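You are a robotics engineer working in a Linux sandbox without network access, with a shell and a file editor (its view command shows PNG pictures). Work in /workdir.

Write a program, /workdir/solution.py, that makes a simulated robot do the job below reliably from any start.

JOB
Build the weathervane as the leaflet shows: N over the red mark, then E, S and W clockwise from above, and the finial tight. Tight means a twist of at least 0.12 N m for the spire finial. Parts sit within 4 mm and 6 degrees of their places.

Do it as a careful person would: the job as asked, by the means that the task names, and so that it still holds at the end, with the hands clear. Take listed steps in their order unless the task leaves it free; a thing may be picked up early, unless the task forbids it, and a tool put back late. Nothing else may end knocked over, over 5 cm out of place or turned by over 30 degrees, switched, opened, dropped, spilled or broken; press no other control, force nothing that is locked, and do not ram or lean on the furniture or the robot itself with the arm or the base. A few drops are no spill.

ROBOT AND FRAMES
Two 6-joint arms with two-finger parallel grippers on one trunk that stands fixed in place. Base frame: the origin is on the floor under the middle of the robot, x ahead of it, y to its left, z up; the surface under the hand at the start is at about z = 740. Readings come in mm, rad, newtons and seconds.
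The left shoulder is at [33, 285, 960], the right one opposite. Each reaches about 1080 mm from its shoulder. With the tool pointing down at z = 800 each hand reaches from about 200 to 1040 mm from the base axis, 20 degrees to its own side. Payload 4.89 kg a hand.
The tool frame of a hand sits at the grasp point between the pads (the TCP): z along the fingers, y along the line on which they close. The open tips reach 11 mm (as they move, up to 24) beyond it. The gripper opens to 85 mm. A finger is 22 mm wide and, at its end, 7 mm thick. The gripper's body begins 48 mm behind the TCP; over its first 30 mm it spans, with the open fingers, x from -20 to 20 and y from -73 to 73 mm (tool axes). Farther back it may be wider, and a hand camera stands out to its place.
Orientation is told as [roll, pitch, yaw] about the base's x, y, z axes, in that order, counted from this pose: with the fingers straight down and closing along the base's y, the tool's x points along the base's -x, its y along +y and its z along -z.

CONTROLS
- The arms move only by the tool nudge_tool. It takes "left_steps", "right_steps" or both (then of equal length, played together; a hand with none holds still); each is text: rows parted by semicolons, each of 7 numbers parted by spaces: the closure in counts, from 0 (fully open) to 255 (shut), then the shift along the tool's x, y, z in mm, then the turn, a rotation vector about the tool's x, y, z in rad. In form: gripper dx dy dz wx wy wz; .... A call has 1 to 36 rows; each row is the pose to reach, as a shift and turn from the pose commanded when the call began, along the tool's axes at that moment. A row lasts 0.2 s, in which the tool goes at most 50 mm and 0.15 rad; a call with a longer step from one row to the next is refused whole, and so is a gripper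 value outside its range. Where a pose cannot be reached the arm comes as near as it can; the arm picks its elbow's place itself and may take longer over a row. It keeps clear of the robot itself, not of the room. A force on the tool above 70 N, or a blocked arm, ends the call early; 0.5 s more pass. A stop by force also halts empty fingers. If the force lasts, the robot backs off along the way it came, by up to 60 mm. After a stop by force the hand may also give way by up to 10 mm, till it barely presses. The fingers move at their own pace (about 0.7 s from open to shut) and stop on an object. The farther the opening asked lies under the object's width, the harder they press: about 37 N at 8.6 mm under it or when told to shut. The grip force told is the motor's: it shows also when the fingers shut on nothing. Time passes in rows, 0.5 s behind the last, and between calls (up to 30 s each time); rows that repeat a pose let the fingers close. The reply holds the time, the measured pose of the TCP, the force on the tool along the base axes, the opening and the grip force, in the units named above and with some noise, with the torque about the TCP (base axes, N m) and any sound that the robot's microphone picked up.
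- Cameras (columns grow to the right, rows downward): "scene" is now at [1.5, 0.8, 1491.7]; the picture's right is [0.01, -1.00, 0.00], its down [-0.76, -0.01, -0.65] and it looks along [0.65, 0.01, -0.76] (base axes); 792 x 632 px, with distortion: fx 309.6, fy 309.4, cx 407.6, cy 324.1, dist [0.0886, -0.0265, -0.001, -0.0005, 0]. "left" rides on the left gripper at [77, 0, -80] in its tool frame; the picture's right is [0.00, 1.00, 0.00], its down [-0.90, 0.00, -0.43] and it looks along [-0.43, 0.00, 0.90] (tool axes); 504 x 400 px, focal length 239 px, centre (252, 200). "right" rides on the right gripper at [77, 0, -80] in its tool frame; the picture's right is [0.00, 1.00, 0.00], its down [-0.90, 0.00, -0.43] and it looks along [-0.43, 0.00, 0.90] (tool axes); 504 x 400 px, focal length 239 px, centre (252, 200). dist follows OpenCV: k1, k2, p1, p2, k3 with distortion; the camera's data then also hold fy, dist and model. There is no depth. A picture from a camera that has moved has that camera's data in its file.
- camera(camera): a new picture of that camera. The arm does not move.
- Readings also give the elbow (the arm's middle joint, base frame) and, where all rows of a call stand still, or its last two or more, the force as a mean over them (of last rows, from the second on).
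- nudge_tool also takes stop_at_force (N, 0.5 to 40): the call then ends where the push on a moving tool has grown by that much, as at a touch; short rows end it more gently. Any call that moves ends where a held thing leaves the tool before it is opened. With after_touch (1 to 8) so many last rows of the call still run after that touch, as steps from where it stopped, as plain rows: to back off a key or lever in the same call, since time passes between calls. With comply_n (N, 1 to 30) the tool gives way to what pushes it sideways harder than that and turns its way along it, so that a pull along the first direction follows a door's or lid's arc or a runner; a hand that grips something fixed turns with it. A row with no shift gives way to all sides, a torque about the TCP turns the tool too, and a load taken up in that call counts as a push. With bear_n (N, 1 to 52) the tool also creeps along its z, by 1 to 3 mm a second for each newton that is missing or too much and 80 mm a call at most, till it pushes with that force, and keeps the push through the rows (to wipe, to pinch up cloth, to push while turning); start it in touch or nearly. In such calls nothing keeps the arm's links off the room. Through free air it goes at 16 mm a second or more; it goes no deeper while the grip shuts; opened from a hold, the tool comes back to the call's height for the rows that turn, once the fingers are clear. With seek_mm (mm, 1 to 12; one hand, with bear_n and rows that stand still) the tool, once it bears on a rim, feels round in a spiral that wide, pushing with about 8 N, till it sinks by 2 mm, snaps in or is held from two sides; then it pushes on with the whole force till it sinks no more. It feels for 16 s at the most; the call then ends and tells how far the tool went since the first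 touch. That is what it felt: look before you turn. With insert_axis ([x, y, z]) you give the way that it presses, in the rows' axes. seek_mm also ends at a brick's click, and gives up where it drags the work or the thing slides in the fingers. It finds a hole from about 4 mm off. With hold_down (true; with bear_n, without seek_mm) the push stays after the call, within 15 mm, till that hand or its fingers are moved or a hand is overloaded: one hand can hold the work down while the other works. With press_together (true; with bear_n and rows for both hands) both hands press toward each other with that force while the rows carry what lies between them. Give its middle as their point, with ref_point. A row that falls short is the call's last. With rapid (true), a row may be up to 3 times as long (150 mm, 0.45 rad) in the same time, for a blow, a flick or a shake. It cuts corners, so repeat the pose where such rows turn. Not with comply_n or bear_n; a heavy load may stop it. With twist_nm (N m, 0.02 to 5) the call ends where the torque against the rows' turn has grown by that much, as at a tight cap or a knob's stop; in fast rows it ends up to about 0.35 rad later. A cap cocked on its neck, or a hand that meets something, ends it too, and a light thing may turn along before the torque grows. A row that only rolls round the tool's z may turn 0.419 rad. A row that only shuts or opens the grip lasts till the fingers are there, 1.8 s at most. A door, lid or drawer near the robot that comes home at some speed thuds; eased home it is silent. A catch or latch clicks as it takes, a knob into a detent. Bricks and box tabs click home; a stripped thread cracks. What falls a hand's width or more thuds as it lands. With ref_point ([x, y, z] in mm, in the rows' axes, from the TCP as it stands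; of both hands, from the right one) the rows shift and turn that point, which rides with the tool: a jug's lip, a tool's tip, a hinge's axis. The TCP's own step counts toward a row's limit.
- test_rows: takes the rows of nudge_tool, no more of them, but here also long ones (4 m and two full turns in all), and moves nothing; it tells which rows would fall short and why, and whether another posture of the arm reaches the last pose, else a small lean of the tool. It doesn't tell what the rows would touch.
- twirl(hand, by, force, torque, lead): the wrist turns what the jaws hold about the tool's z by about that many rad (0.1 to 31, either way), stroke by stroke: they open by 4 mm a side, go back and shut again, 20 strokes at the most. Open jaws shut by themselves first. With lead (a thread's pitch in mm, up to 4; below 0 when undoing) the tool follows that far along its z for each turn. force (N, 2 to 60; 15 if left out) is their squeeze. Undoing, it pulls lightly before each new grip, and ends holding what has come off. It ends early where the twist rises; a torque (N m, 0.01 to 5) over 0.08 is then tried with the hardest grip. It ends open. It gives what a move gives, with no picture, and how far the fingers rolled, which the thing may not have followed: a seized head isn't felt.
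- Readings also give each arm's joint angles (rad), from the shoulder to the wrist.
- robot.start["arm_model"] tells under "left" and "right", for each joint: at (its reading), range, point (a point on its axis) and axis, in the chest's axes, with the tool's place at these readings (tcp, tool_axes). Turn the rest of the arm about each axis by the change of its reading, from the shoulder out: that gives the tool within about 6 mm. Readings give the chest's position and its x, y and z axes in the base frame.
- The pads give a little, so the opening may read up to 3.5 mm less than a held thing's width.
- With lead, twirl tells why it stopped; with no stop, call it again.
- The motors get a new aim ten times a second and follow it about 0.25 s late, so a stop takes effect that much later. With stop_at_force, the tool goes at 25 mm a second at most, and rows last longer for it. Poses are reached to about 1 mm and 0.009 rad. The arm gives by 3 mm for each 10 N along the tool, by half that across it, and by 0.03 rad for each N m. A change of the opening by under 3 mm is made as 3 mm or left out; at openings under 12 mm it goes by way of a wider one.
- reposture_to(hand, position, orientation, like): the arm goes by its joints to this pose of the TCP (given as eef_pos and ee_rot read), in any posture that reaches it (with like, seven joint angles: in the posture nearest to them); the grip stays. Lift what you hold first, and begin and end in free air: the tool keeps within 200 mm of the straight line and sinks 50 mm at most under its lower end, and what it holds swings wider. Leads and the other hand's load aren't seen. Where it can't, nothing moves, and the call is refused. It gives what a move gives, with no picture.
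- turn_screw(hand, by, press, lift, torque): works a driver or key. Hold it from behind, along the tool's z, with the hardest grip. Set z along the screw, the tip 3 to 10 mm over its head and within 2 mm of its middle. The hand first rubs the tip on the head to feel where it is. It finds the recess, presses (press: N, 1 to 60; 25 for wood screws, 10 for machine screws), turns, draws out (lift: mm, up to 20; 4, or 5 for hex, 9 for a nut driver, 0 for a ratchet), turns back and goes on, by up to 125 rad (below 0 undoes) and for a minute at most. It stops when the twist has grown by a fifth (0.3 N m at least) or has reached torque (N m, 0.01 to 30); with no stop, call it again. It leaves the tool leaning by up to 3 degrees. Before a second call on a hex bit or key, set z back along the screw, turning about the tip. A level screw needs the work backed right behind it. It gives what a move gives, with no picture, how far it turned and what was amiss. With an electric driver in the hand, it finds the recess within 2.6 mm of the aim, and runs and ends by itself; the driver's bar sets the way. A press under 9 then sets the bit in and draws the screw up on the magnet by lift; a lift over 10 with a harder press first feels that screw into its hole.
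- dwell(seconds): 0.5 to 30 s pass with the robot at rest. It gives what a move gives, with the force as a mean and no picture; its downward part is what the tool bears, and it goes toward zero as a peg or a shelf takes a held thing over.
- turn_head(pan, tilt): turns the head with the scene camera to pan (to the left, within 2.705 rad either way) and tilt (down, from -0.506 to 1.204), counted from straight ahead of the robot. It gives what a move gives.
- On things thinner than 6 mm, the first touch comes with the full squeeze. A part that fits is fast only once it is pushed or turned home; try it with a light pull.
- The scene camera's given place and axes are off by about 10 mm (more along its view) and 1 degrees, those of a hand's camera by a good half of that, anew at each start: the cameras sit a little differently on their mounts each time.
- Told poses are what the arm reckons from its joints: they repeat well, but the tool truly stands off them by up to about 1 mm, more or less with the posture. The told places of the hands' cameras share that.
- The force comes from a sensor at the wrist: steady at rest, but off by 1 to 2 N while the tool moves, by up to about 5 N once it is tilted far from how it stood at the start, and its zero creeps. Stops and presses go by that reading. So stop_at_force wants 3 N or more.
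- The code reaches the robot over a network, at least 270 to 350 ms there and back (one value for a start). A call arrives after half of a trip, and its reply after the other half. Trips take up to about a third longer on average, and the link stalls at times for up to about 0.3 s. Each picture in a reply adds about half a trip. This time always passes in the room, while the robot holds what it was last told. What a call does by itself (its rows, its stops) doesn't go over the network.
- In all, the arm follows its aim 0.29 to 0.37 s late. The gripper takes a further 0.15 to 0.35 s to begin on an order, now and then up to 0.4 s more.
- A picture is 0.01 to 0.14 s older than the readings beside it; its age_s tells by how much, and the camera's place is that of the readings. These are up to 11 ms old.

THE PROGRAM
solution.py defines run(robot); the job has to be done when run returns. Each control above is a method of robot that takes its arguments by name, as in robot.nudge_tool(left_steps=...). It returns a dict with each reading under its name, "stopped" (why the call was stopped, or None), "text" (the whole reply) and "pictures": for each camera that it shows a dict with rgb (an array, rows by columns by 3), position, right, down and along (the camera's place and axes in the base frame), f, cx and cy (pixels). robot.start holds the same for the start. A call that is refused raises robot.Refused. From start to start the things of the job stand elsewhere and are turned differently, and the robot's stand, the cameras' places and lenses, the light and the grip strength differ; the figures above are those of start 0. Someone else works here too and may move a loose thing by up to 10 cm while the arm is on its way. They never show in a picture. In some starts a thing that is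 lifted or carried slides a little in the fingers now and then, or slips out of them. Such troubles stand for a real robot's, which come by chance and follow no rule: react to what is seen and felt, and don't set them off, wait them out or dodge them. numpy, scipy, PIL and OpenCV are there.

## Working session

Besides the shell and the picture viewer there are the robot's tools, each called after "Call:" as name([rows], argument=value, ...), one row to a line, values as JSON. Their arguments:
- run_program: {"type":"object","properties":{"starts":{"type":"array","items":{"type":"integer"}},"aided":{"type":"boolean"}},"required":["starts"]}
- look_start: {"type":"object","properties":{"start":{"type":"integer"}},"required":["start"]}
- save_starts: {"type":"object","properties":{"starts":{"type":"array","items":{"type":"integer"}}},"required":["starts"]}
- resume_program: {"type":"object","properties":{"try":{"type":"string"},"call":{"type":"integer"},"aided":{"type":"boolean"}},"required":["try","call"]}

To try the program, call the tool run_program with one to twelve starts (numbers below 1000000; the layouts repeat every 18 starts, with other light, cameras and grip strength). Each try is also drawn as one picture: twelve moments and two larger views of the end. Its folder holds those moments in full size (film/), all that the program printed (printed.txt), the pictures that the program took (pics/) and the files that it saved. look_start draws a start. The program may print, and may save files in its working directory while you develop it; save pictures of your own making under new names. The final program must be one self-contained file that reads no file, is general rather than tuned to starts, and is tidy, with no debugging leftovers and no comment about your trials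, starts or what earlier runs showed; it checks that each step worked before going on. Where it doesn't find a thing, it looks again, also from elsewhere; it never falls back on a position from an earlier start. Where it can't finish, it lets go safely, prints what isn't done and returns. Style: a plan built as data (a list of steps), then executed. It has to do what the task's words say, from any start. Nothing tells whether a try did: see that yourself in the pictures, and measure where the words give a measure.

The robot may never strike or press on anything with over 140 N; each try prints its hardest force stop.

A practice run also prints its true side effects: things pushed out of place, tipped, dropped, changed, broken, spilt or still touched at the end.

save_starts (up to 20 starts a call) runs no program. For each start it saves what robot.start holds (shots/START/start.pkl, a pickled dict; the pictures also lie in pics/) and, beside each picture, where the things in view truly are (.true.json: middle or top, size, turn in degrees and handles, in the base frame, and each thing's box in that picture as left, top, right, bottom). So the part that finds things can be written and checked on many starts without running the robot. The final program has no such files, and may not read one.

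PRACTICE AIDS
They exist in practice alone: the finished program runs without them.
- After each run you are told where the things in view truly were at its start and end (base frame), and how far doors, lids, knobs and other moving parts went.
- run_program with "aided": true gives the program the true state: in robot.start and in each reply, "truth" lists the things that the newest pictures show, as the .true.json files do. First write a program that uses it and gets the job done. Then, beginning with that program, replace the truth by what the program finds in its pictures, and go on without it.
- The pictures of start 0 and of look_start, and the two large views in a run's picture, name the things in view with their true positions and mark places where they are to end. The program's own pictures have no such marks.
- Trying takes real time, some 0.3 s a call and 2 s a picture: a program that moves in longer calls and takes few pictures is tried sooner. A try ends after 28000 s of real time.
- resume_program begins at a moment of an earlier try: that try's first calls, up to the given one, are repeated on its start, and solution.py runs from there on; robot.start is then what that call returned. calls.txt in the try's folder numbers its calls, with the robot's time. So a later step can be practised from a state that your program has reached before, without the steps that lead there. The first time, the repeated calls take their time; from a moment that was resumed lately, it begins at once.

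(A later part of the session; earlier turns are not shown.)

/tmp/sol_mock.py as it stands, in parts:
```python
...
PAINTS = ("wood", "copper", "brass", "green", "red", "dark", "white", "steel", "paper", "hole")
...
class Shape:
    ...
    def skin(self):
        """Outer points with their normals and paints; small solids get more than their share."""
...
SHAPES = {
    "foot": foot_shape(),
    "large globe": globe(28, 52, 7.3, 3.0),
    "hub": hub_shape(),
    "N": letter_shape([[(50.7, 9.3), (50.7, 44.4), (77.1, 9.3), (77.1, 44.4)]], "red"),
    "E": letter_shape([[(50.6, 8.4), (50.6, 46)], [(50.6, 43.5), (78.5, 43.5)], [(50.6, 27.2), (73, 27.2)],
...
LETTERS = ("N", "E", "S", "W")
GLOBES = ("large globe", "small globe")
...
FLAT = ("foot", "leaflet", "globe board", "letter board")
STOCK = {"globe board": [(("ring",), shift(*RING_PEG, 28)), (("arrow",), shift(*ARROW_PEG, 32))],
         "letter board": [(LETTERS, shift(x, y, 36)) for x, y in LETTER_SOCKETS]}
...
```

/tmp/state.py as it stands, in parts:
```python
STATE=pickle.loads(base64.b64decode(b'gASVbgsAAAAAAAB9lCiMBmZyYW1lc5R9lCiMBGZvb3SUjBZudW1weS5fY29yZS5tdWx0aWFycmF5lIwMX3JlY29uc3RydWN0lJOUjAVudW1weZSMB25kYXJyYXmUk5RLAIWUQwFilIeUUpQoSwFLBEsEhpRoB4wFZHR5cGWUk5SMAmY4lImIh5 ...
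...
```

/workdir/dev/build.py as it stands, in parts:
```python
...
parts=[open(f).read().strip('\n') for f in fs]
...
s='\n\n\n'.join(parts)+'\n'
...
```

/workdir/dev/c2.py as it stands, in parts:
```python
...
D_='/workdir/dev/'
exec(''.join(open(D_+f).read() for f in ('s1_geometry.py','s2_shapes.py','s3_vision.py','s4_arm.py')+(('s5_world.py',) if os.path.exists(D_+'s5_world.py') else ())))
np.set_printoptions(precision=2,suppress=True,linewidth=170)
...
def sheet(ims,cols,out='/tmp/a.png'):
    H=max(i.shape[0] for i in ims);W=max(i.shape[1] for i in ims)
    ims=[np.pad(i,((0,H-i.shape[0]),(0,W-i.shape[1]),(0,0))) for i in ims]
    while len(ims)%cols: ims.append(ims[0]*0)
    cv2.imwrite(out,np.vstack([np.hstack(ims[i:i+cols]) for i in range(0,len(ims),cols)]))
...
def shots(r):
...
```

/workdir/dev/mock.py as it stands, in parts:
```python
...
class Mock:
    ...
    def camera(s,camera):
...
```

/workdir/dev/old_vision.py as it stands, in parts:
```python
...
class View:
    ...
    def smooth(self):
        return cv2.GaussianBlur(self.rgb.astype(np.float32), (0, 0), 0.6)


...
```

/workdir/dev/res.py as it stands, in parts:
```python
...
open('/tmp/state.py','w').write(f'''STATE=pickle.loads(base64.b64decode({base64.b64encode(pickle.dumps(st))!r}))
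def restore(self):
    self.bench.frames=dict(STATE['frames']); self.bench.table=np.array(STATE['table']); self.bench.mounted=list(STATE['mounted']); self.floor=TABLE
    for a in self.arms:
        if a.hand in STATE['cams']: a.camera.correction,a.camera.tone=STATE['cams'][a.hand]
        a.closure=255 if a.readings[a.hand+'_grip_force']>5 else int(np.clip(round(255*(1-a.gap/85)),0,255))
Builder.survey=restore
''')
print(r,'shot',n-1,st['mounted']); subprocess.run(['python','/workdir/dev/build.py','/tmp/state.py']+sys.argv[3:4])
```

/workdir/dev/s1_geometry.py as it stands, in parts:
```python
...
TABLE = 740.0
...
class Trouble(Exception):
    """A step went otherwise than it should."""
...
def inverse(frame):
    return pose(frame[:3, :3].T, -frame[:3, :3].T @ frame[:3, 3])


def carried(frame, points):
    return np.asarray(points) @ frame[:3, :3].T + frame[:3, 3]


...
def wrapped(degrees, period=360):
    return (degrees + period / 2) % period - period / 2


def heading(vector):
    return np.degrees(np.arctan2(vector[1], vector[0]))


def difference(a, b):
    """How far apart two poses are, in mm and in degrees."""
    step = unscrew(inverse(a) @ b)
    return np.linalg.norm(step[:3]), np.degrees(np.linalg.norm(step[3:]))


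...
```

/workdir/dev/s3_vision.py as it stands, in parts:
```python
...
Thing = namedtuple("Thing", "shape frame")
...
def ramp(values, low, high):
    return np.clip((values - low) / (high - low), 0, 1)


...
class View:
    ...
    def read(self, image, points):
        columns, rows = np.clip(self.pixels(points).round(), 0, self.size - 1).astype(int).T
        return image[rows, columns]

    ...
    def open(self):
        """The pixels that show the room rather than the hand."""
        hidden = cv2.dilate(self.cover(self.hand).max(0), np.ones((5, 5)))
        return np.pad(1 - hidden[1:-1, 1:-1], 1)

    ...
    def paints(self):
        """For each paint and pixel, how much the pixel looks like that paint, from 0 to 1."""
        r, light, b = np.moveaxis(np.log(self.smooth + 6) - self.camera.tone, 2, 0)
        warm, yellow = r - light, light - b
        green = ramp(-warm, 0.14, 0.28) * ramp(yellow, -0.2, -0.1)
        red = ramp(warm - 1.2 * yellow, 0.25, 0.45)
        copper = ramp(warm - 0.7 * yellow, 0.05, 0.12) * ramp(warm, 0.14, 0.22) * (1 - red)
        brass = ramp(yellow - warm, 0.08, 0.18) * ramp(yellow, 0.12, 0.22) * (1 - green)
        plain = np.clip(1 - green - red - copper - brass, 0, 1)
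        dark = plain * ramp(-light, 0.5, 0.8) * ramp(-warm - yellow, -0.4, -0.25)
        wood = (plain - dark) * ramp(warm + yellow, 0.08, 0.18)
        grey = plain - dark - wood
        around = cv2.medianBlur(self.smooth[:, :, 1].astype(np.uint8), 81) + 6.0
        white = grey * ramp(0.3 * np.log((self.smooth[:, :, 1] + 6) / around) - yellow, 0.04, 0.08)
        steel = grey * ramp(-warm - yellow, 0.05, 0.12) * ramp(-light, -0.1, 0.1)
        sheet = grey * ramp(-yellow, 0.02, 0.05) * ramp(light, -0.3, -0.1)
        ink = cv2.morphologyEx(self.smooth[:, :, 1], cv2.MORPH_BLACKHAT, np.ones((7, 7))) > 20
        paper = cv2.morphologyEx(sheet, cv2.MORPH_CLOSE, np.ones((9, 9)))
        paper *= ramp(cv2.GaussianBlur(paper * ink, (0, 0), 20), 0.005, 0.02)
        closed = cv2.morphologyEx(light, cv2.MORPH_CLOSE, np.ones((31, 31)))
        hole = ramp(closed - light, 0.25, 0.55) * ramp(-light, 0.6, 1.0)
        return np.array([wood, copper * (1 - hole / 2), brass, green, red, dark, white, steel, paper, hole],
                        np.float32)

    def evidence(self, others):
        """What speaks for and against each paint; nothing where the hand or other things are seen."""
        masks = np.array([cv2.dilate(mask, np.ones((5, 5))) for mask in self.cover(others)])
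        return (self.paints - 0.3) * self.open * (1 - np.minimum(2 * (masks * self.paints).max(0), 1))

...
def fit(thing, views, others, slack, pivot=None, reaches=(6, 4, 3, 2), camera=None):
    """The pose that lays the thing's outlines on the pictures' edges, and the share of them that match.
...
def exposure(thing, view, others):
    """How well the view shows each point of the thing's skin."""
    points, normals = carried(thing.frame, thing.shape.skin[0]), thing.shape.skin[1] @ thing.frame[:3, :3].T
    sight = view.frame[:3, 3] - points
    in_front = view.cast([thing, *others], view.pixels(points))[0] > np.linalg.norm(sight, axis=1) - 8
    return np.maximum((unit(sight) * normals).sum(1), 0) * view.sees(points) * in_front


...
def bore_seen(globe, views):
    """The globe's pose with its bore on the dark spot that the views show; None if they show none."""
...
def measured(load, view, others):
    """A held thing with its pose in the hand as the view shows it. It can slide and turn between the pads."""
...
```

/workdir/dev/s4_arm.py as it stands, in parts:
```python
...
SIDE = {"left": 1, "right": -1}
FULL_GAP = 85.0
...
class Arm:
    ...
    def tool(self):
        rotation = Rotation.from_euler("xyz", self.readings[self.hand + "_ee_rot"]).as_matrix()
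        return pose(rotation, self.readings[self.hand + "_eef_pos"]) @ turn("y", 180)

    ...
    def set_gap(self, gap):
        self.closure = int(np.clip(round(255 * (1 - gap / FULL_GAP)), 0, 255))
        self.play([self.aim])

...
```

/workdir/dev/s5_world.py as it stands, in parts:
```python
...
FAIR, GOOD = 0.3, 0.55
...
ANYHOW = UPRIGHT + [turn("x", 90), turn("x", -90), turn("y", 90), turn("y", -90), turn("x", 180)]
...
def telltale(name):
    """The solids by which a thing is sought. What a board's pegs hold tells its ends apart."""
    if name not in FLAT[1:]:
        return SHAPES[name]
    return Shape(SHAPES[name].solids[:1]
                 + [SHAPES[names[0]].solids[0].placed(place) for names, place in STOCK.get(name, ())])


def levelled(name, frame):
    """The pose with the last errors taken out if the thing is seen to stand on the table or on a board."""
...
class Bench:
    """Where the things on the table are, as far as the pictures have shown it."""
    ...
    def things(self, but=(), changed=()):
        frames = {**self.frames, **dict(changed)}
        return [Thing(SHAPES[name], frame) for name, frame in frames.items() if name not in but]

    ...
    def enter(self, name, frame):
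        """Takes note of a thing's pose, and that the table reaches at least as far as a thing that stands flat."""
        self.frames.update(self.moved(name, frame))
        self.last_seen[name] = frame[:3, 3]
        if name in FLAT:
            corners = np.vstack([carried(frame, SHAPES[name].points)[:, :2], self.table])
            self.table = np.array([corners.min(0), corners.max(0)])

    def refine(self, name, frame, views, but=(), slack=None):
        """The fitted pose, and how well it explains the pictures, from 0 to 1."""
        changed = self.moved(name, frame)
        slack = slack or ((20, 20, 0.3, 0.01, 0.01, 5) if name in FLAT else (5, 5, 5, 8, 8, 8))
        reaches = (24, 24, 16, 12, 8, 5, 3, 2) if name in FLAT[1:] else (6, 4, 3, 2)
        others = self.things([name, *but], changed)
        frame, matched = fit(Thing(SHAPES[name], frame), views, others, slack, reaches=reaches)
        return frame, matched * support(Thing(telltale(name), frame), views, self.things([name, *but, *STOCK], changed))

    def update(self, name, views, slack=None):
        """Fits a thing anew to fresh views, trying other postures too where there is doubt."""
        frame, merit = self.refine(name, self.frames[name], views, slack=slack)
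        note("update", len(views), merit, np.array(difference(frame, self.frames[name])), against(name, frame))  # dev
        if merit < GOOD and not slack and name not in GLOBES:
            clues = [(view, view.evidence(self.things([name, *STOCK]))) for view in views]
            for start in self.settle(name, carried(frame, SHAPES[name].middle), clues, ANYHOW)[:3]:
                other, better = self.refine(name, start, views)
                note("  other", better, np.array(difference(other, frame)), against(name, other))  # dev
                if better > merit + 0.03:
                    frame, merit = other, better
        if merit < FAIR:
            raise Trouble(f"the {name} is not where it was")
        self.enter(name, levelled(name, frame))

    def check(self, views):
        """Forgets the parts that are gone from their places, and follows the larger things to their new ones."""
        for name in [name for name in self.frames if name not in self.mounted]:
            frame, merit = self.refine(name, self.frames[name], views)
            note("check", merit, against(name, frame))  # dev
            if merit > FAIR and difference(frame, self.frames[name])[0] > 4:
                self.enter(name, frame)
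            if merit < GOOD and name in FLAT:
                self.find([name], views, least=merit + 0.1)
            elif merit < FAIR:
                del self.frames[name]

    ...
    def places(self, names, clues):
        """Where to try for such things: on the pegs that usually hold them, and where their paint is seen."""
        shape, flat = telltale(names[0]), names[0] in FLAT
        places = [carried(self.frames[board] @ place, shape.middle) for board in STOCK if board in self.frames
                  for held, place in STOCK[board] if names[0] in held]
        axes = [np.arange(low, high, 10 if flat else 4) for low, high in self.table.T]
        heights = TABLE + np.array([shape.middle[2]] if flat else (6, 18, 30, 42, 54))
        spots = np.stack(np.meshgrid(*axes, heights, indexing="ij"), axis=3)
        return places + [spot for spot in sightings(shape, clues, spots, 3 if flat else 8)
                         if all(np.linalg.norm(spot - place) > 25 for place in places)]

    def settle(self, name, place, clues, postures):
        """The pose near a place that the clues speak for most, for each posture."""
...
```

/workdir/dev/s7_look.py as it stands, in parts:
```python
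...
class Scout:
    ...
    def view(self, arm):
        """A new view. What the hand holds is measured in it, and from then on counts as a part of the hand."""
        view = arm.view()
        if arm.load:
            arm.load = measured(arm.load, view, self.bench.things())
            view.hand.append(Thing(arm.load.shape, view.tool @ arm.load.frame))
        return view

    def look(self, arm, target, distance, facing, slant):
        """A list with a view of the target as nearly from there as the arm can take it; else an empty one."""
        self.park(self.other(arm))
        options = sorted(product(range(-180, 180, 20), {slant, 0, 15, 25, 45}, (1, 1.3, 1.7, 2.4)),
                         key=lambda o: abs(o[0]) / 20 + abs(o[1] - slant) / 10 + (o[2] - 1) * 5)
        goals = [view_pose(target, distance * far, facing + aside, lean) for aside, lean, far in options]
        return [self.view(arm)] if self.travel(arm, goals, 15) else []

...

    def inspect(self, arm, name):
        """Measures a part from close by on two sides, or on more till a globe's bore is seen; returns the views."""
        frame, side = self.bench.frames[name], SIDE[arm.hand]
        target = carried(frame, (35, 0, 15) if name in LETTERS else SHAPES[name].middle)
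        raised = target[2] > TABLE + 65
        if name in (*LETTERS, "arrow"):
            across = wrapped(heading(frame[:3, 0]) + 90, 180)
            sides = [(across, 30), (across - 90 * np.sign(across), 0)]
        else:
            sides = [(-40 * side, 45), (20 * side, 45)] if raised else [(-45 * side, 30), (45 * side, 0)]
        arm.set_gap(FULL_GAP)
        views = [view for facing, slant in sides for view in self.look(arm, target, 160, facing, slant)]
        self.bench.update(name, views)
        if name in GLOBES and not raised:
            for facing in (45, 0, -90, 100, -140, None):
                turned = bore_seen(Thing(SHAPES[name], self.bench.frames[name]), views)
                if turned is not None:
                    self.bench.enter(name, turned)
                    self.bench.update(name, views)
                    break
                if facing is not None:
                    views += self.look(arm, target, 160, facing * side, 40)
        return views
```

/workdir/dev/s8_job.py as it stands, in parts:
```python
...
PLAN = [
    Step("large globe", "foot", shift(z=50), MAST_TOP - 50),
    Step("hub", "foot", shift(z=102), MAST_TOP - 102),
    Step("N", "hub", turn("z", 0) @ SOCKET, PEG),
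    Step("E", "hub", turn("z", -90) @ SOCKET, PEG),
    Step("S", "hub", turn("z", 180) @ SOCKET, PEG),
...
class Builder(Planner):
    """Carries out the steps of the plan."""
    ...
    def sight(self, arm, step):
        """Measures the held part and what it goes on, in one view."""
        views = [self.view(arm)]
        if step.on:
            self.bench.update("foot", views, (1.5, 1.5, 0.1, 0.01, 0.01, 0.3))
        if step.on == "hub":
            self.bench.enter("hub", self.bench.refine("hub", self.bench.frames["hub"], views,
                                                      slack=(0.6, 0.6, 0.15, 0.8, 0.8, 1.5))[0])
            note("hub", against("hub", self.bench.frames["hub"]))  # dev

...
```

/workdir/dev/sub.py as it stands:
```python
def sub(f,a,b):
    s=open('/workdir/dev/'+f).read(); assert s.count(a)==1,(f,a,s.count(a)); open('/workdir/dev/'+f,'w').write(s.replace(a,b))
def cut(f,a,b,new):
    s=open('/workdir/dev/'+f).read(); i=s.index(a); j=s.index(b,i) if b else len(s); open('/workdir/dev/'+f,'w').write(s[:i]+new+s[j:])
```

View /tmp/a.png

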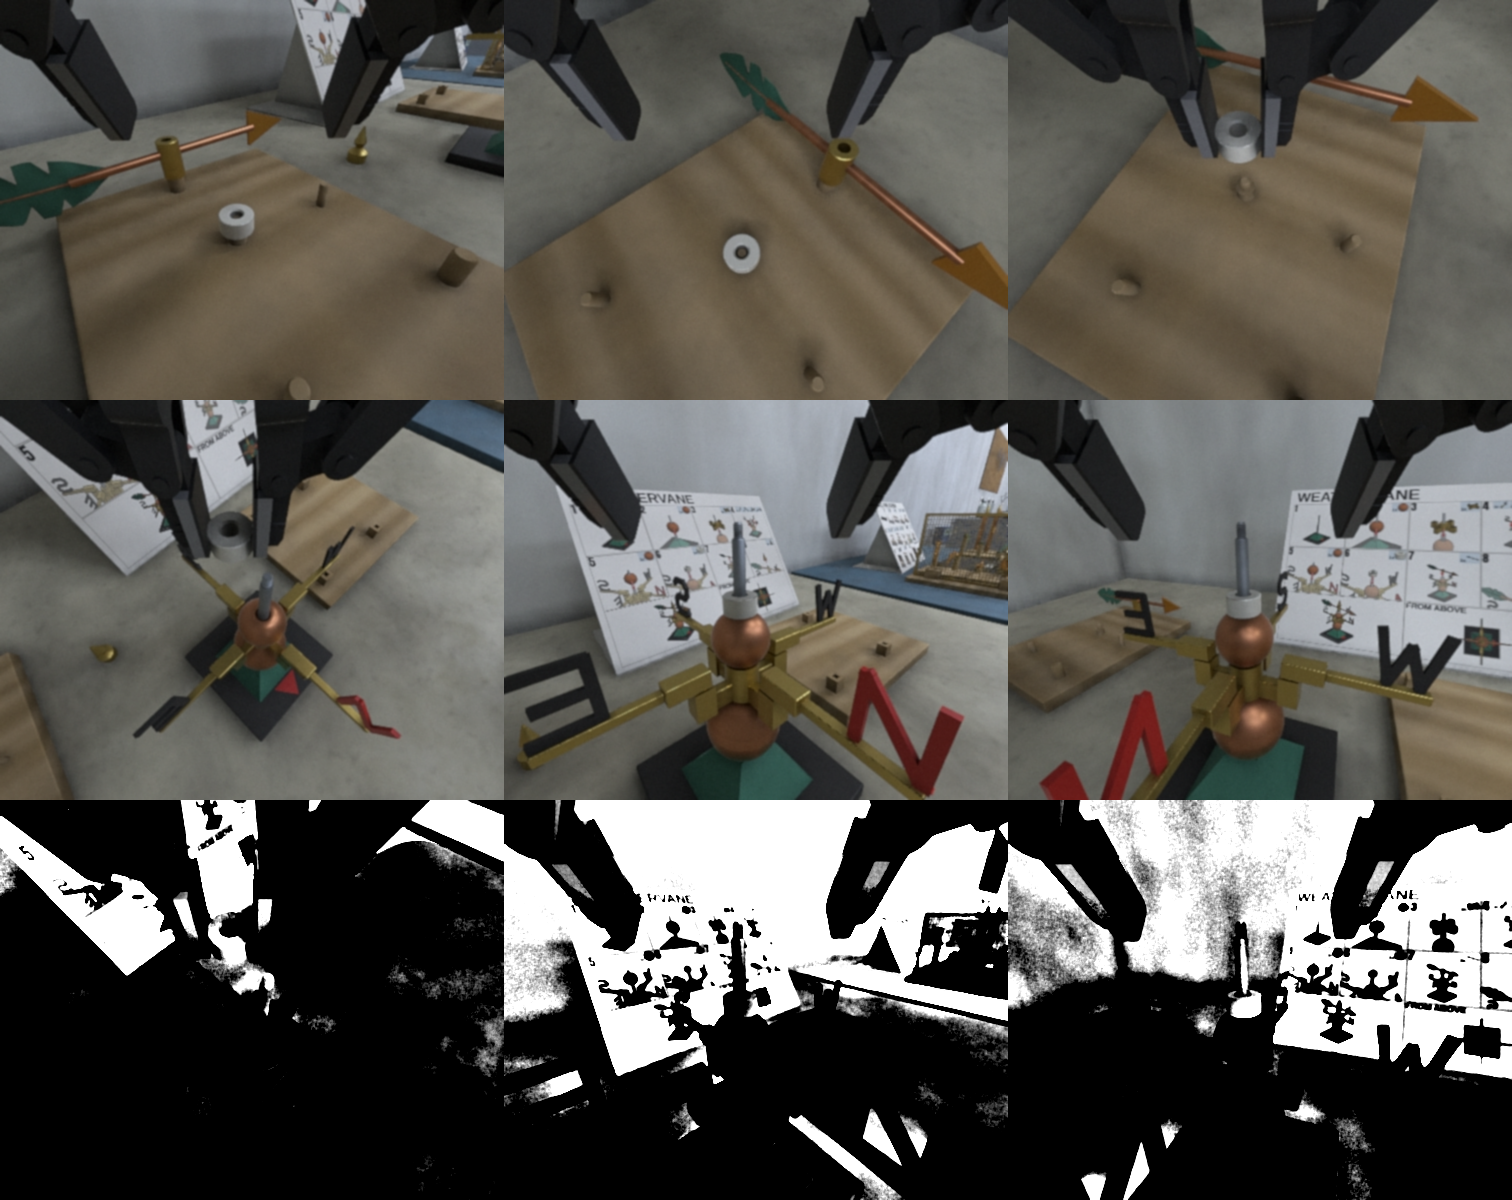

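```bash
cd /workdir/dev && cat > t1.py <<'E'
exec(open('c2.py').read())
S=shots('018_start1')
seat=S[74].frames['ring']
def stats(v,fr):
    th=Thing(SHAPES['ring'],fr); oth=[Thing(SHAPES[n],f) for n,f in v.frames.items() if n!='ring']
    w=exposure(th,v,oth); P=carried(fr,th.shape.skin[0]); N=th.shape.skin[1]
    c=np.log(v.read(v.smooth,P)+6)-v.camera.tone
    for nm,m in (('top',N[:,2]>0.9),('side',abs(N[:,2])<0.1)):
        k=m&(w>0.2)
        if k.any(): print(v.name,nm,k.sum(),'light',np.percentile(c[k,1],[15,50,85]),'warm',np.percentile(c[k,0]-c[k,1],[15,50,85]),'yel',np.percentile(c[k,1]-c[k,2],[15,50,85]))
for i in (69,70,71): stats(S[i],S[71].frames['ring'])
for i in (72,73): stats(S[i],S[i].tool@S[i].p['load'])
for i in (74,75,76,77,78,79,80,81): stats(S[i],seat)
E
python t1.py; grep -n "camera" ../runs/018_start1/calls.txt | sed -n '70,78p'; grep -n "" ../runs/018_start1/calls.txt | sed -n '255,285p' | cut -c1-150
```

```text
288_left.png top 119 light [0.09 0.29 0.38] warm [-0.02 -0.01  0.01] yel [-0.07 -0.06 -0.03]
288_left.png side 110 light [-0.36 -0.08  0.23] warm [-0.    0.02  0.05] yel [-0.05 -0.02  0.06]
290_left.png top 119 light [0.04 0.35 0.36] warm [-0.02 -0.02 -0.  ] yel [-0.07 -0.06 -0.05]
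293_left.png top 119 light [0.12 0.4  0.42] warm [-0.02 -0.01  0.01] yel [-0.07 -0.06 -0.04]
293_left.png side 77 light [0.15 0.28 0.32] warm [-0.    0.    0.02] yel [-0.06 -0.05 -0.03]
297_left.png top 106 light [-0.45 -0.18  0.07] warm [-0.03 -0.02 -0.01] yel [-0.08 -0.08 -0.06]
297_left.png side 84 light [-0.28  0.26  0.41] warm [-0.01 -0.01  0.01] yel [-0.07 -0.06 -0.04]
300_left.png top 108 light [-1.1  -0.5  -0.21] warm [-0.03 -0.02 -0.  ] yel [-0.07 -0.05 -0.01]
300_left.png side 87 light [-0.65 -0.07  0.08] warm [-0.02 -0.01 -0.  ] yel [-0.05 -0.03  0.01]
311_left.png top 106 light [-0.36  0.    0.18] warm [-0.04 -0.02 -0.01] yel [-0.08 -0.07 -0.05]
311_left.png side 102 light [-0.21 -0.07  0.21] warm [-0.02 -0.01  0.01] yel [-0.06 -0.03  0.02]
313_left.png top 104 light [-0.28  0.02  0.15] warm [-0.04 -0.02 -0.01] yel [-0.08 -0.06 -0.05]
313_left.png side 101 light [-0.07  0.12  0.29] warm [-0.02 -0.01 -0.  ] yel [-0.06 -0.05 -0.02]
320_left.png top 95 light [-0.05  0.19  0.31] warm [-0.03 -0.02 -0.  ] yel [-0.08 -0.07 -0.05]
320_left.png side 99 light [-0.19 -0.14 -0.04] warm [-0.    0.02  0.08] yel [-0.    0.01  0.03]
323_right.png top 96 light [-0.04  0.22  0.32] warm [-0.02 -0.01 -0.  ] yel [-0.09 -0.07 -0.06]
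323_right.png side 98 light [-0.04  0.24  0.31] warm [-0.01  0.02  0.13] yel [-0.07 -0.05  0.01]
327_right.png top 84 light [-0.18  0.01  0.15] warm [-0.02 -0.01  0.01] yel [-0.08 -0.06 -0.04]
327_right.png side 35 light [-0.27 -0.12 -0.07] warm [0.   0.03 0.07] yel [-0.02 -0.01  0.01]
247:247 590.7 s camera
249:249 595.0 s camera
252:252 601.3 s camera
256:256 609.8 s camera
258:258 614.6 s camera
269:269 638.5 s camera
271:271 641.7 s camera
273:273 671.3 s camera
275:275 674.3 s camera
255:255 609.5 s nudge_tool
256:256 609.8 s camera
257:257 614.3 s nudge_tool
258:258 614.6 s camera
259:259 617.0 s nudge_tool
260:260 618.4 s nudge_tool
261:261 619.7 s dwell
262:262 624.7 s nudge_tool
263:263 628.0 s nudge_tool
264:264 629.3 s dwell
265:265 630.9 s nudge_tool
266:266 634.0 s nudge_tool
267:267 635.8 s nudge_tool
268:268 638.2 s nudge_tool
269:269 638.5 s camera
270:270 641.4 s nudge_tool
271:271 641.7 s camera
272:272 671.0 s nudge_tool
273:273 671.3 s camera
274:274 674.0 s nudge_tool
275:275 674.3 s camera
276:276 676.9 s nudge_tool
277:277 677.2 s camera
278:278 680.8 s nudge_tool
279:279 682.8 s nudge_tool
280:280 683.1 s camera
281:281 685.9 s nudge_tool
282:282 686.4 s camera
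283:283 688.9 s nudge_tool
284:284 689.2 s camera
285:285 699.6 s nudge_tool
```

```bash
cd /workdir/dev && cat ld.py && python - <<'E'
exec(open('sub.py').read())
sub('s3_vision.py','''        white = grey * ramp(0.3 * np.log((self.smooth[:, :, 1] + 6) / around) - yellow, 0.04, 0.08)
''','''        white = grey * np.maximum(ramp(0.3 * np.log((self.smooth[:, :, 1] + 6) / around) - yellow, 0.04, 0.08),
                                  0.8 * ramp(-yellow, 0.015, 0.045))
''')
E
cat > t1.py <<'E'
exec(open('c2.py').read())
note=lambda *a: print(*a)
against=lambda n,f: '%s %s'%(n,f[:3,3])
S=shots('018_start1')
b=Bench(); b.frames=dict(S[74].frames); b.table=S[74].p['table']; b.mounted=S[74].p['mounted']
print(b.refine('ring',b.frames['ring'],S[74:76])[1], b.refine('ring',b.frames['ring'],S[76:82])[1])
for i in (72,73):
    v=S[i]; measured(Thing(SHAPES['ring'],v.p['load']),v,b.things(['ring']))
ims=[]
for i in (0,1,2,73,74,75,76,77,78):
    v=S[i]; w=v.paints[PAINTS.index('white')]; ims.append(cv2.cvtColor((w*255).astype(np.uint8)[::-1,::-1].copy(),cv2.COLOR_GRAY2BGR))
sheet(ims,3)
E
python t1.py
```

```text
# load solution + a Builder restored from a shot of a mock or real run: b=restore('/tmp/m6',78)
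import os,glob; os.chdir('/tmp')
exec(open('/workdir/solution.py').read())
def note(*a): print(*a)
def loadshots(d):
    S=[];f=open(d+'/shots.pkl','rb')
    try:
        while 1: S.append(pickle.load(f))
    except EOFError: pass
    return S
def restore(d,i):
    p=loadshots(d)[i]
    class R: start=pickle.load(open('/workdir/shots/5/start.pkl','rb'))
    b=Builder(R); b.bench.frames=dict(p['frames']); b.bench.table=np.array(p['table']); b.bench.mounted=list(p['mounted']); b.floor=TABLE; b.p=p
    return b
0.4124873689721372 0.7712090874098758
load 0.8108604739096174 [-0.54 -0.11  0.47 -0.   -0.28 -0.  ]
load 0.16034492904232112 [-0.25 -0.08  0.45 -0.01  0.15 -0.  ]
```

View /tmp/a.png

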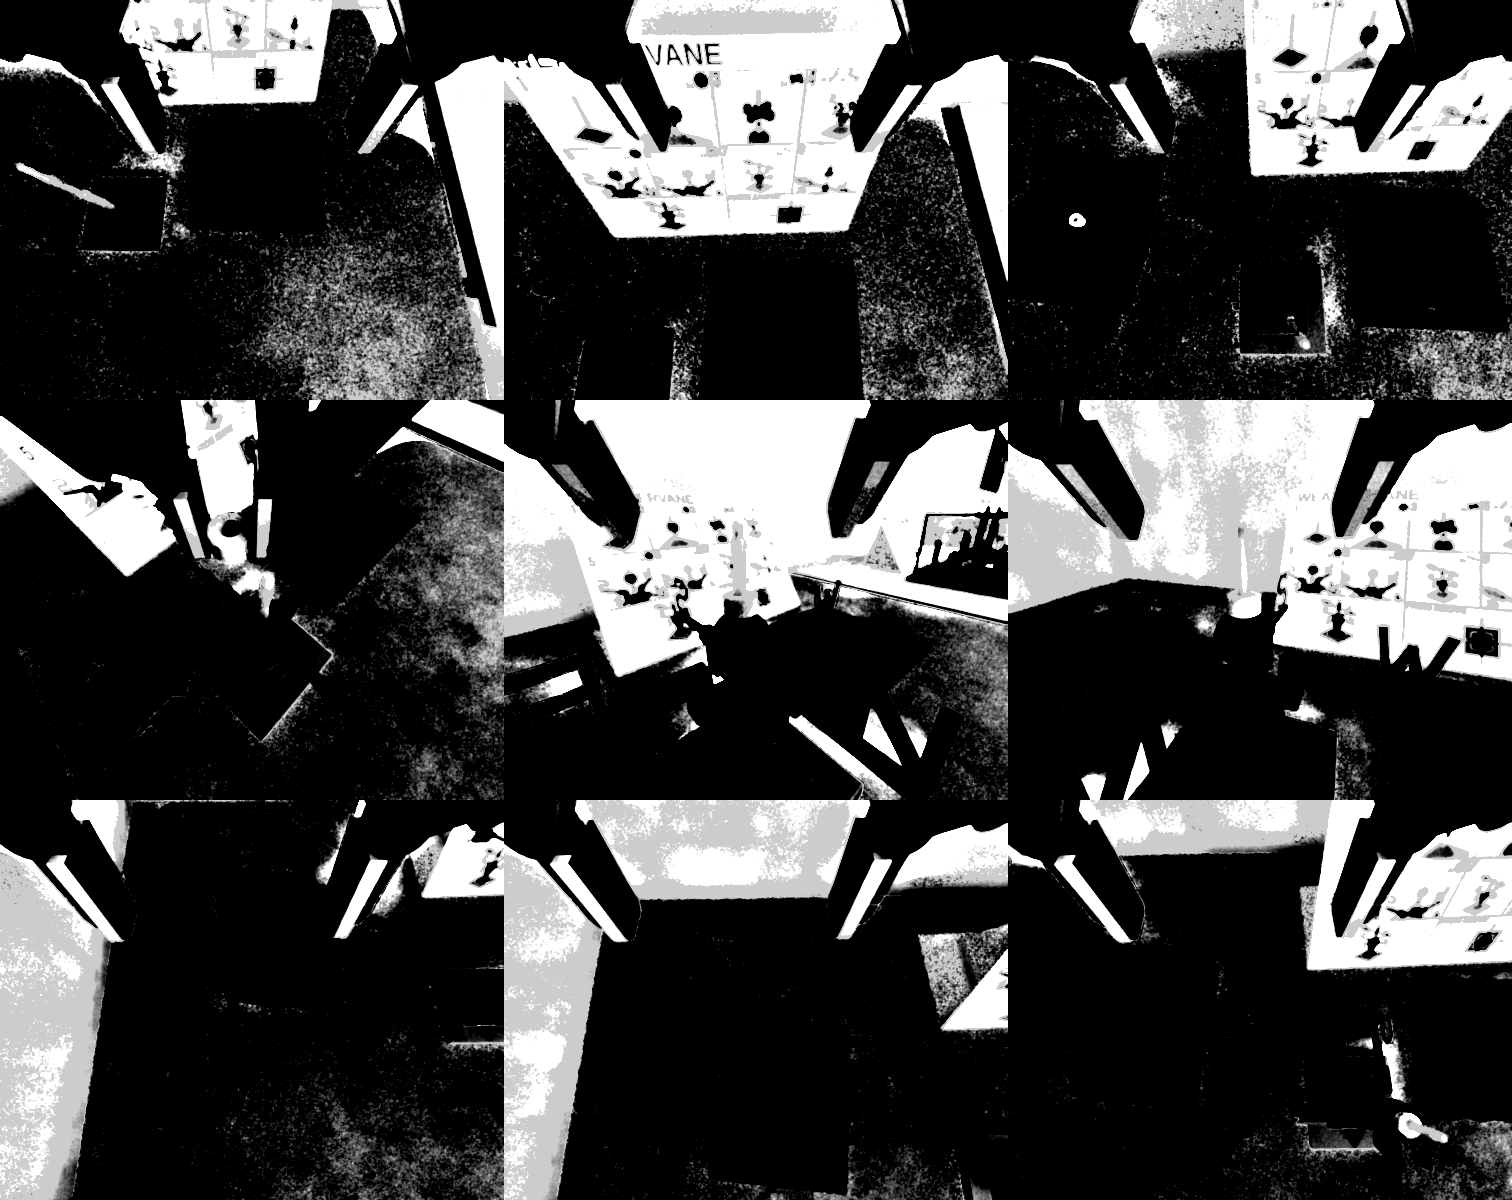

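```bash
cd /workdir/dev && python - <<'E'
exec(open('sub.py').read())
sub('s3_vision.py','''        white = grey * np.maximum(ramp(0.3 * np.log((self.smooth[:, :, 1] + 6) / around) - yellow, 0.04, 0.08),
                                  0.8 * ramp(-yellow, 0.015, 0.045))
''','''        white = grey * ramp(0.3 * np.log(np.maximum((self.smooth[:, :, 1] + 6) / around, 1)) - yellow, 0.04, 0.075)
''')
sub('s5_world.py','''        frame, matched = fit(Thing(SHAPES[name], frame), views, others, slack, reaches=reaches)
        return frame,''','''        frame, matched = fit(Thing(SHAPES[name], frame), views, others, slack, reaches=reaches)
        if name not in FLAT and self.printed(carried(frame, SHAPES[name].middle)):
            return frame, 0.0
        return frame,''')
sub('s5_world.py','''    def refine(self''','''    def printed(self, point):
        """Whether the point lies on the leaflet, whose paper and drawings look like parts."""
        sheet = SHAPES["leaflet"].solids[0].planes
        return (sheet @ inverse(self.frames["leaflet"]) @ np.r_[point, 1]).max() < 9

    def refine(self''')
cut('s5_world.py','    def update(self','    def check(self','''    def update(self, name, views, slack=None):
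        """Fits a thing anew to fresh views, trying other postures too where there is doubt; tells whether it is there."""
        frame, merit = self.refine(name, self.frames[name], views, slack=slack)
        note("update", len(views), merit, np.array(difference(frame, self.frames[name])), against(name, frame))  # dev
        if merit < GOOD and not slack and name not in GLOBES:
            clues = [(view, view.evidence(self.things([name, *STOCK]))) for view in views]
            middle = carried(frame, SHAPES[name].middle)
            for start in self.settle(name, middle, clues, ANYHOW)[:3]:
                other, better = self.refine(name, start, views)
                note("  other", better, np.array(difference(other, frame)), against(name, other))  # dev
                better -= 0.03 + np.linalg.norm(carried(other, SHAPES[name].middle) - middle) / 200
                if better > merit:
                    frame, merit = other, better
        if merit > FAIR:
            self.enter(name, levelled(name, frame))
        return merit > FAIR

''')
sub('s5_world.py','''        self.last_seen[name] = frame[:3, 3]
''','''        self.last_seen[name] = carried(frame, SHAPES[name].middle)
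''')
sub('s5_world.py','''        """Where to try for such things: on the pegs that usually hold them, and where their paint is seen."""
        shape, flat = telltale(names[0]), names[0] in FLAT
        places = [carried(self.frames[board] @ place, shape.middle) for board in STOCK if board in self.frames
                  for held, place in STOCK[board] if names[0] in held]
''','''        """Where to try for such things: on their pegs, on the build, and where their paint is seen."""
        shape, flat = telltale(names[0]), names[0] in FLAT
        homes = [(board, place) for board in STOCK for held, place in STOCK[board] if names[0] in held]
        homes += [(step.on, step.place) for step in PLAN if step.part in names and step.part in self.last_seen]
        places = [carried(self.frames[base] @ place, shape.middle) for base, place in homes if base in self.frames]
''')
cut('s7_look.py','    def inspect(self',None,'''    def inspect(self, arm, name):
        """Measures a part from close by on two sides, and on others where it is not seen well; returns the views."""
        frame, side = self.bench.frames[name], SIDE[arm.hand]
        target = carried(frame, (35, 0, 15) if name in LETTERS else SHAPES[name].middle)
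        raised, slant = target[2] > TABLE + 65, 22 if name == "ring" else 45
        if name in (*LETTERS, "arrow"):
            across = wrapped(heading(frame[:3, 0]) + 90, 180)
            sides = [(across, 30), (across - 90 * np.sign(across), 0)]
        else:
            sides = [(-40 * side, slant), (30 * side, slant)] if raised else [(-45 * side, 30), (45 * side, 0)]
        arm.set_gap(FULL_GAP)
        for aside, distance in ((0, 160), (-45 * side, 200)):
            views = [view for facing, slant in sides for view in self.look(arm, target, distance, facing + aside, slant)]
            if self.bench.update(name, views):
                return self.find_bore(arm, name, views) if name in GLOBES and not raised else views
        raise Trouble(f"the {name} is not where it was")

    def find_bore(self, arm, name, views):
        """Looks at a globe from more sides till its bore is seen; returns all views."""
        for facing in (45, 0, -90, 100, -140, None):
            frame = self.bench.frames[name]
            turned = bore_seen(Thing(SHAPES[name], frame), views)
            if turned is not None:
                self.bench.enter(name, turned)
                self.bench.update(name, views)
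                break
            if facing is not None:
                views += self.look(arm, carried(frame, SHAPES[name].middle), 160, facing * SIDE[arm.hand], 40)
        return views
''')
sub('s8_job.py','''        if step.on:
            self.bench.update("foot", views, (1.5, 1.5, 0.1, 0.01, 0.01, 0.3))
''','''        if step.on and not self.bench.update("foot", views, (1.5, 1.5, 0.1, 0.01, 0.01, 0.3)):
            raise Trouble("the foot is not where it was")
''')
sub('res.py','''Builder.survey=restore
''','''    self.bench.last_seen={{n:carried(f,SHAPES[n].middle) for n,f in self.bench.frames.items()}}
    self.active=[a for a in self.arms if a.hand==STATE['hand']][0]
    if STATE['load'] is not None:
        self.active.load=Thing(SHAPES[[s.part for s in PLAN if s.part not in self.bench.frames][0]],STATE['load']); self.active.width=self.active.gap
    SKIP.extend(STATE['mounted'])
SKIP=[]
_co=Builder.carry_out
def carry_out(self,step):
    if step.part in SKIP: SKIP.remove(step.part)
    else: _co(self,step)
Builder.carry_out=carry_out
Builder.survey=restore
''')
sub('res.py','def restore(self):','def restore(self,*a):')
E
python res.py 018 269
```

```text
1814 lines
/workdir/runs/018_start1 shot 74 ['large globe', 'hub', 'N', 'E', 'S', 'W', 'small globe']
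```

Call:
resume_program(try="018_start1", call=269, aided=true)

```text
start 1: the program ran to its end; ended at 929 s after 62 calls; force stops 0; side effects: none; picture: runs/019_start1/film.png
truly, at the start (base frame, mm): weathervane foot middle [557.0, -97.0, 850.0], turned 180.0 degrees; large globe middle [528.0, 195.0, 767.0], turned 35.0 degrees; compass hub middle [664.0, 364.0, 767.0], turned 81.0 degrees; small globe middle [636.0, 79.0, 758.0], turned 71.0 degrees; nylon bearing ring middle [698.0, 253.0, 774.0], turned -97.0 degrees; wind arrow middle [784.0, 252.0, 793.0], turned -97.0 degrees; north arm middle [708.0, -411.0, 789.0], turned -92.0 degrees; east arm middle [564.0, -280.0, 789.0], turned -92.0 degrees; south arm middle [558.0, -405.0, 789.0], turned -92.0 degrees; west arm middle [713.0, -288.0, 789.0], turned -92.0 degrees; spire finial middle [708.0, 43.0, 762.0], turned 33.0 degrees; globe board middle [687.0, 246.0, 766.0], turned -97.0 degrees; letter board middle [636.0, -341.0, 758.0], turned -92.0 degrees; weathervane leaflet middle [896.0, -252.0, 873.0], turned -88.0 degrees
truly, at the end (base frame, mm): weathervane foot middle [558.0, -96.0, 850.0], turned 180.0 degrees; large globe middle [558.0, -97.0, 816.0], turned 22.0 degrees; compass hub middle [558.0, -96.0, 855.0], turned -1.0 degrees; small globe middle [558.0, -96.0, 886.0], turned 49.0 degrees; nylon bearing ring middle [558.0, -96.0, 910.0], turned -159.0 degrees; wind arrow middle [563.0, -97.0, 937.0], turned 180.0 degrees; north arm middle [488.0, -95.0, 876.0], turned 179.0 degrees; east arm middle [559.0, -28.0, 876.0], turned 89.0 degrees; south arm middle [627.0, -98.0, 876.0], turned -1.0 degrees; west arm middle [557.0, -167.0, 876.0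], turned -91.0 degrees; spire finial middle [558.0, -96.0, 972.0], turned 28.0 degrees
```

```bash
cd /workdir && cut -c1-700 runs/019_start1/log.txt; tail -25 runs/019_start1/calls.txt
```

```text
[1] update 2 0.80 [0.4 1.4] ring d[-0.7 -0.8  0.3] tilt 1/0 yaw 0.0
[3] update 2 0.68 [1.4 2.1] arrow d[ 0.4 -0.7 -1.4] tilt 2/2 yaw -0.0
[3] move arrow left 26.37 15 slant 0
[4] before 0.62 [1.5 0.6]
[4] final [0.7 0.5] arrow d[-0.1 -0.3 -1. ] tilt 2/2 yaw -0.3
[4] gap 17.20 [ 0.  -0.2 -0.2  0.2  0.1 -0.2] [-0.4  0.6  0.3]
[5] load 0.49 [ 0.3 -0.4 -0.  -0.1  1.7 -0.3]
[5] put direct [0. 0.]
[6] load 0.50 [ 0.1 -0.1  0.1 -0.   1.2 -0.2]
[6] update 1 0.72 [0.3 0. ] foot d[-0.3 -0.5 -0.3] tilt 0/0 yaw -0.2
[6] lower False [-0.4 -0.2  3.4] [-0.5  0.1 -0.9]
[8] update 2 0.55 [1.2 1.4] arrow d[-0.7  0.6 -1.3] tilt 1/2 yaw 0.1
[10] update 2 0.80 [0.8 1.4] finial d[ 0.2 -0.4  0.4] tilt 0/0 yaw 0.0
[10] move finial left 36.86 0 slant 0
[11] before 0.91 [0.8 1. ]
[11] final [0.2 0.2] finial d[ 0.3 -0.5  0. ] tilt 0/0 yaw 0.0
[11] gap 22.80 [ 0.3  0.1 -0.2 -0.1 -0.1 -0.2] [-0.5  0.5  0.3]
[12] load 0.88 [-0.2  0.  -0.6  0.   0.1 -0. ]
[12] put direct [0. 0.]
[13] load 0.80 [ 0.1 -0.  -0.1 -0.  -0.1 -0. ]
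[13] update 1 0.69 [0.2 0. ] foot d[-0.5 -0.4 -0.3] tilt 0/0 yaw -0.3
[13] left stop row 8: the force  [-0.3  0.  -9.1] [-0.3  0.7  0.4]
[13] lower True [-0.3  0.   0.9] [ 0.2 -0.1  6.6]
[13] twirl None | , 0.1]
right_mean force: [-0.36, 0.23, 0.27]
right_ft_torque: [-0.07, -0.04, 0.04]
right_finger_gap: 84.8
right_grip_force: 0.1
right_joint angles: [-0.449, -0.284, 0.0, 1.717, 1.433, 1.573, -0.449]
right_elbow: [-43.8, -361.9, 1368.2]
chest position: [0.0, -0.0, 960.2]
chest axes: [[1.0, 0.0, 0.0], [0.0, 1.0, 0.0], [0.0, 0.0, 1.0]]
head pan, tilt: [-0.035, 0.848]
fingers rolled: 12.008
strokes: 5 [557.5 -96.3 980.5] [-0.3  0.4 -0.3] 35.20
[13] twirl None | 2, 0.4]
right_mean force: [-0.44, 0.2, 0.36]
right_ft_torque: [-0.05, -0.05, 0.03]
right_finger_gap: 84.8
right_grip_force: 0.1
right_joint angles: [-0.449, -0.284, 0.0, 1.717, 1.433, 1.573, -0.449]
right_elbow: [-43.8, -361.9, 1368.2]
chest position: [0.0, -0.0, 960.2]
chest axes: [[1.0, 0.0, 0.0], [0.0, 1.0, 0.0], [0.0, 0.0, 1.0]]
head pan, tilt: [-0.035, 0.848]
fingers rolled: 12.008
strokes: 5 [557.5 -96.8 978.4] [-0.7  0.1 -0.2] 35.20
[13] twirl None | , 0.3]
right_mean force: [-0.34, 0.14, 0.32]
right_ft_torque: [-0.05, -0.03, 0.05]
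right_finger_gap: 84.8
right_grip_force: 0.0
right_joint angles: [-0.449, -0.284, 0.0, 1.717, 1.433, 1.573, -0.449]
right_elbow: [-43.8, -361.9, 1368.2]
chest position: [0.0, -0.0, 960.2]
chest axes: [[1.0, 0.0, 0.0], [0.0, 1.0, 0.0], [0.0, 0.0, 1.0]]
head pan, tilt: [-0.035, 0.848]
fingers rolled: 12.008
strokes: 5 [557.9 -96.7 977. ] [-0.3  0.6 -0.7] 35.60
[13] twirl the twist at the wrist rose to the torque asked for | : [-0.02, -0.03, 0.04]
right_finger_gap: 84.8
right_grip_force: 0.2
right_joint angles: [-0.449, -0.284, 0.0, 1.717, 1.433, 1.573, -0.449]
right_elbow: [-43.8, -361.9, 1368.2]
chest position: [0.0, -0.0, 960.2]
chest axes: [[1.0, 0.0, 0.0], [0.0, 1.0, 0.0], [0.0, 0.0, 1.0]]
head pan, tilt: [-0.035, 0.848]
fingers rolled: 2.286
strokes: 3
stopped: the twist at the wrist rose to the torque asked for [558.4 -96.5 976.3] [-0.4  0.5 -0.7] 34.80
[15] update 2 0.88 [0.3 0.7] finial d[-0.7 -0.6  0.6] tilt 0/0 yaw 0.0
307 718.5 s nudge_tool
308 721.5 s nudge_tool
309 721.8 s camera
310 725.4 s nudge_tool
311 727.0 s nudge_tool
312 729.9 s nudge_tool
313 730.2 s camera
314 734.6 s nudge_tool
315 734.9 s camera
316 737.4 s nudge_tool
317 738.7 s nudge_tool
318 740.0 s dwell
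319 742.5 s nudge_tool
320 784.7 s twirl
321 834.8 s twirl
322 884.9 s twirl
323 911.2 s twirl
324 913.0 s nudge_tool
325 916.1 s nudge_tool
326 918.1 s nudge_tool
327 920.7 s nudge_tool
328 921.0 s camera
329 924.2 s nudge_tool
330 924.5 s camera
331 928.8 s nudge_tool
```

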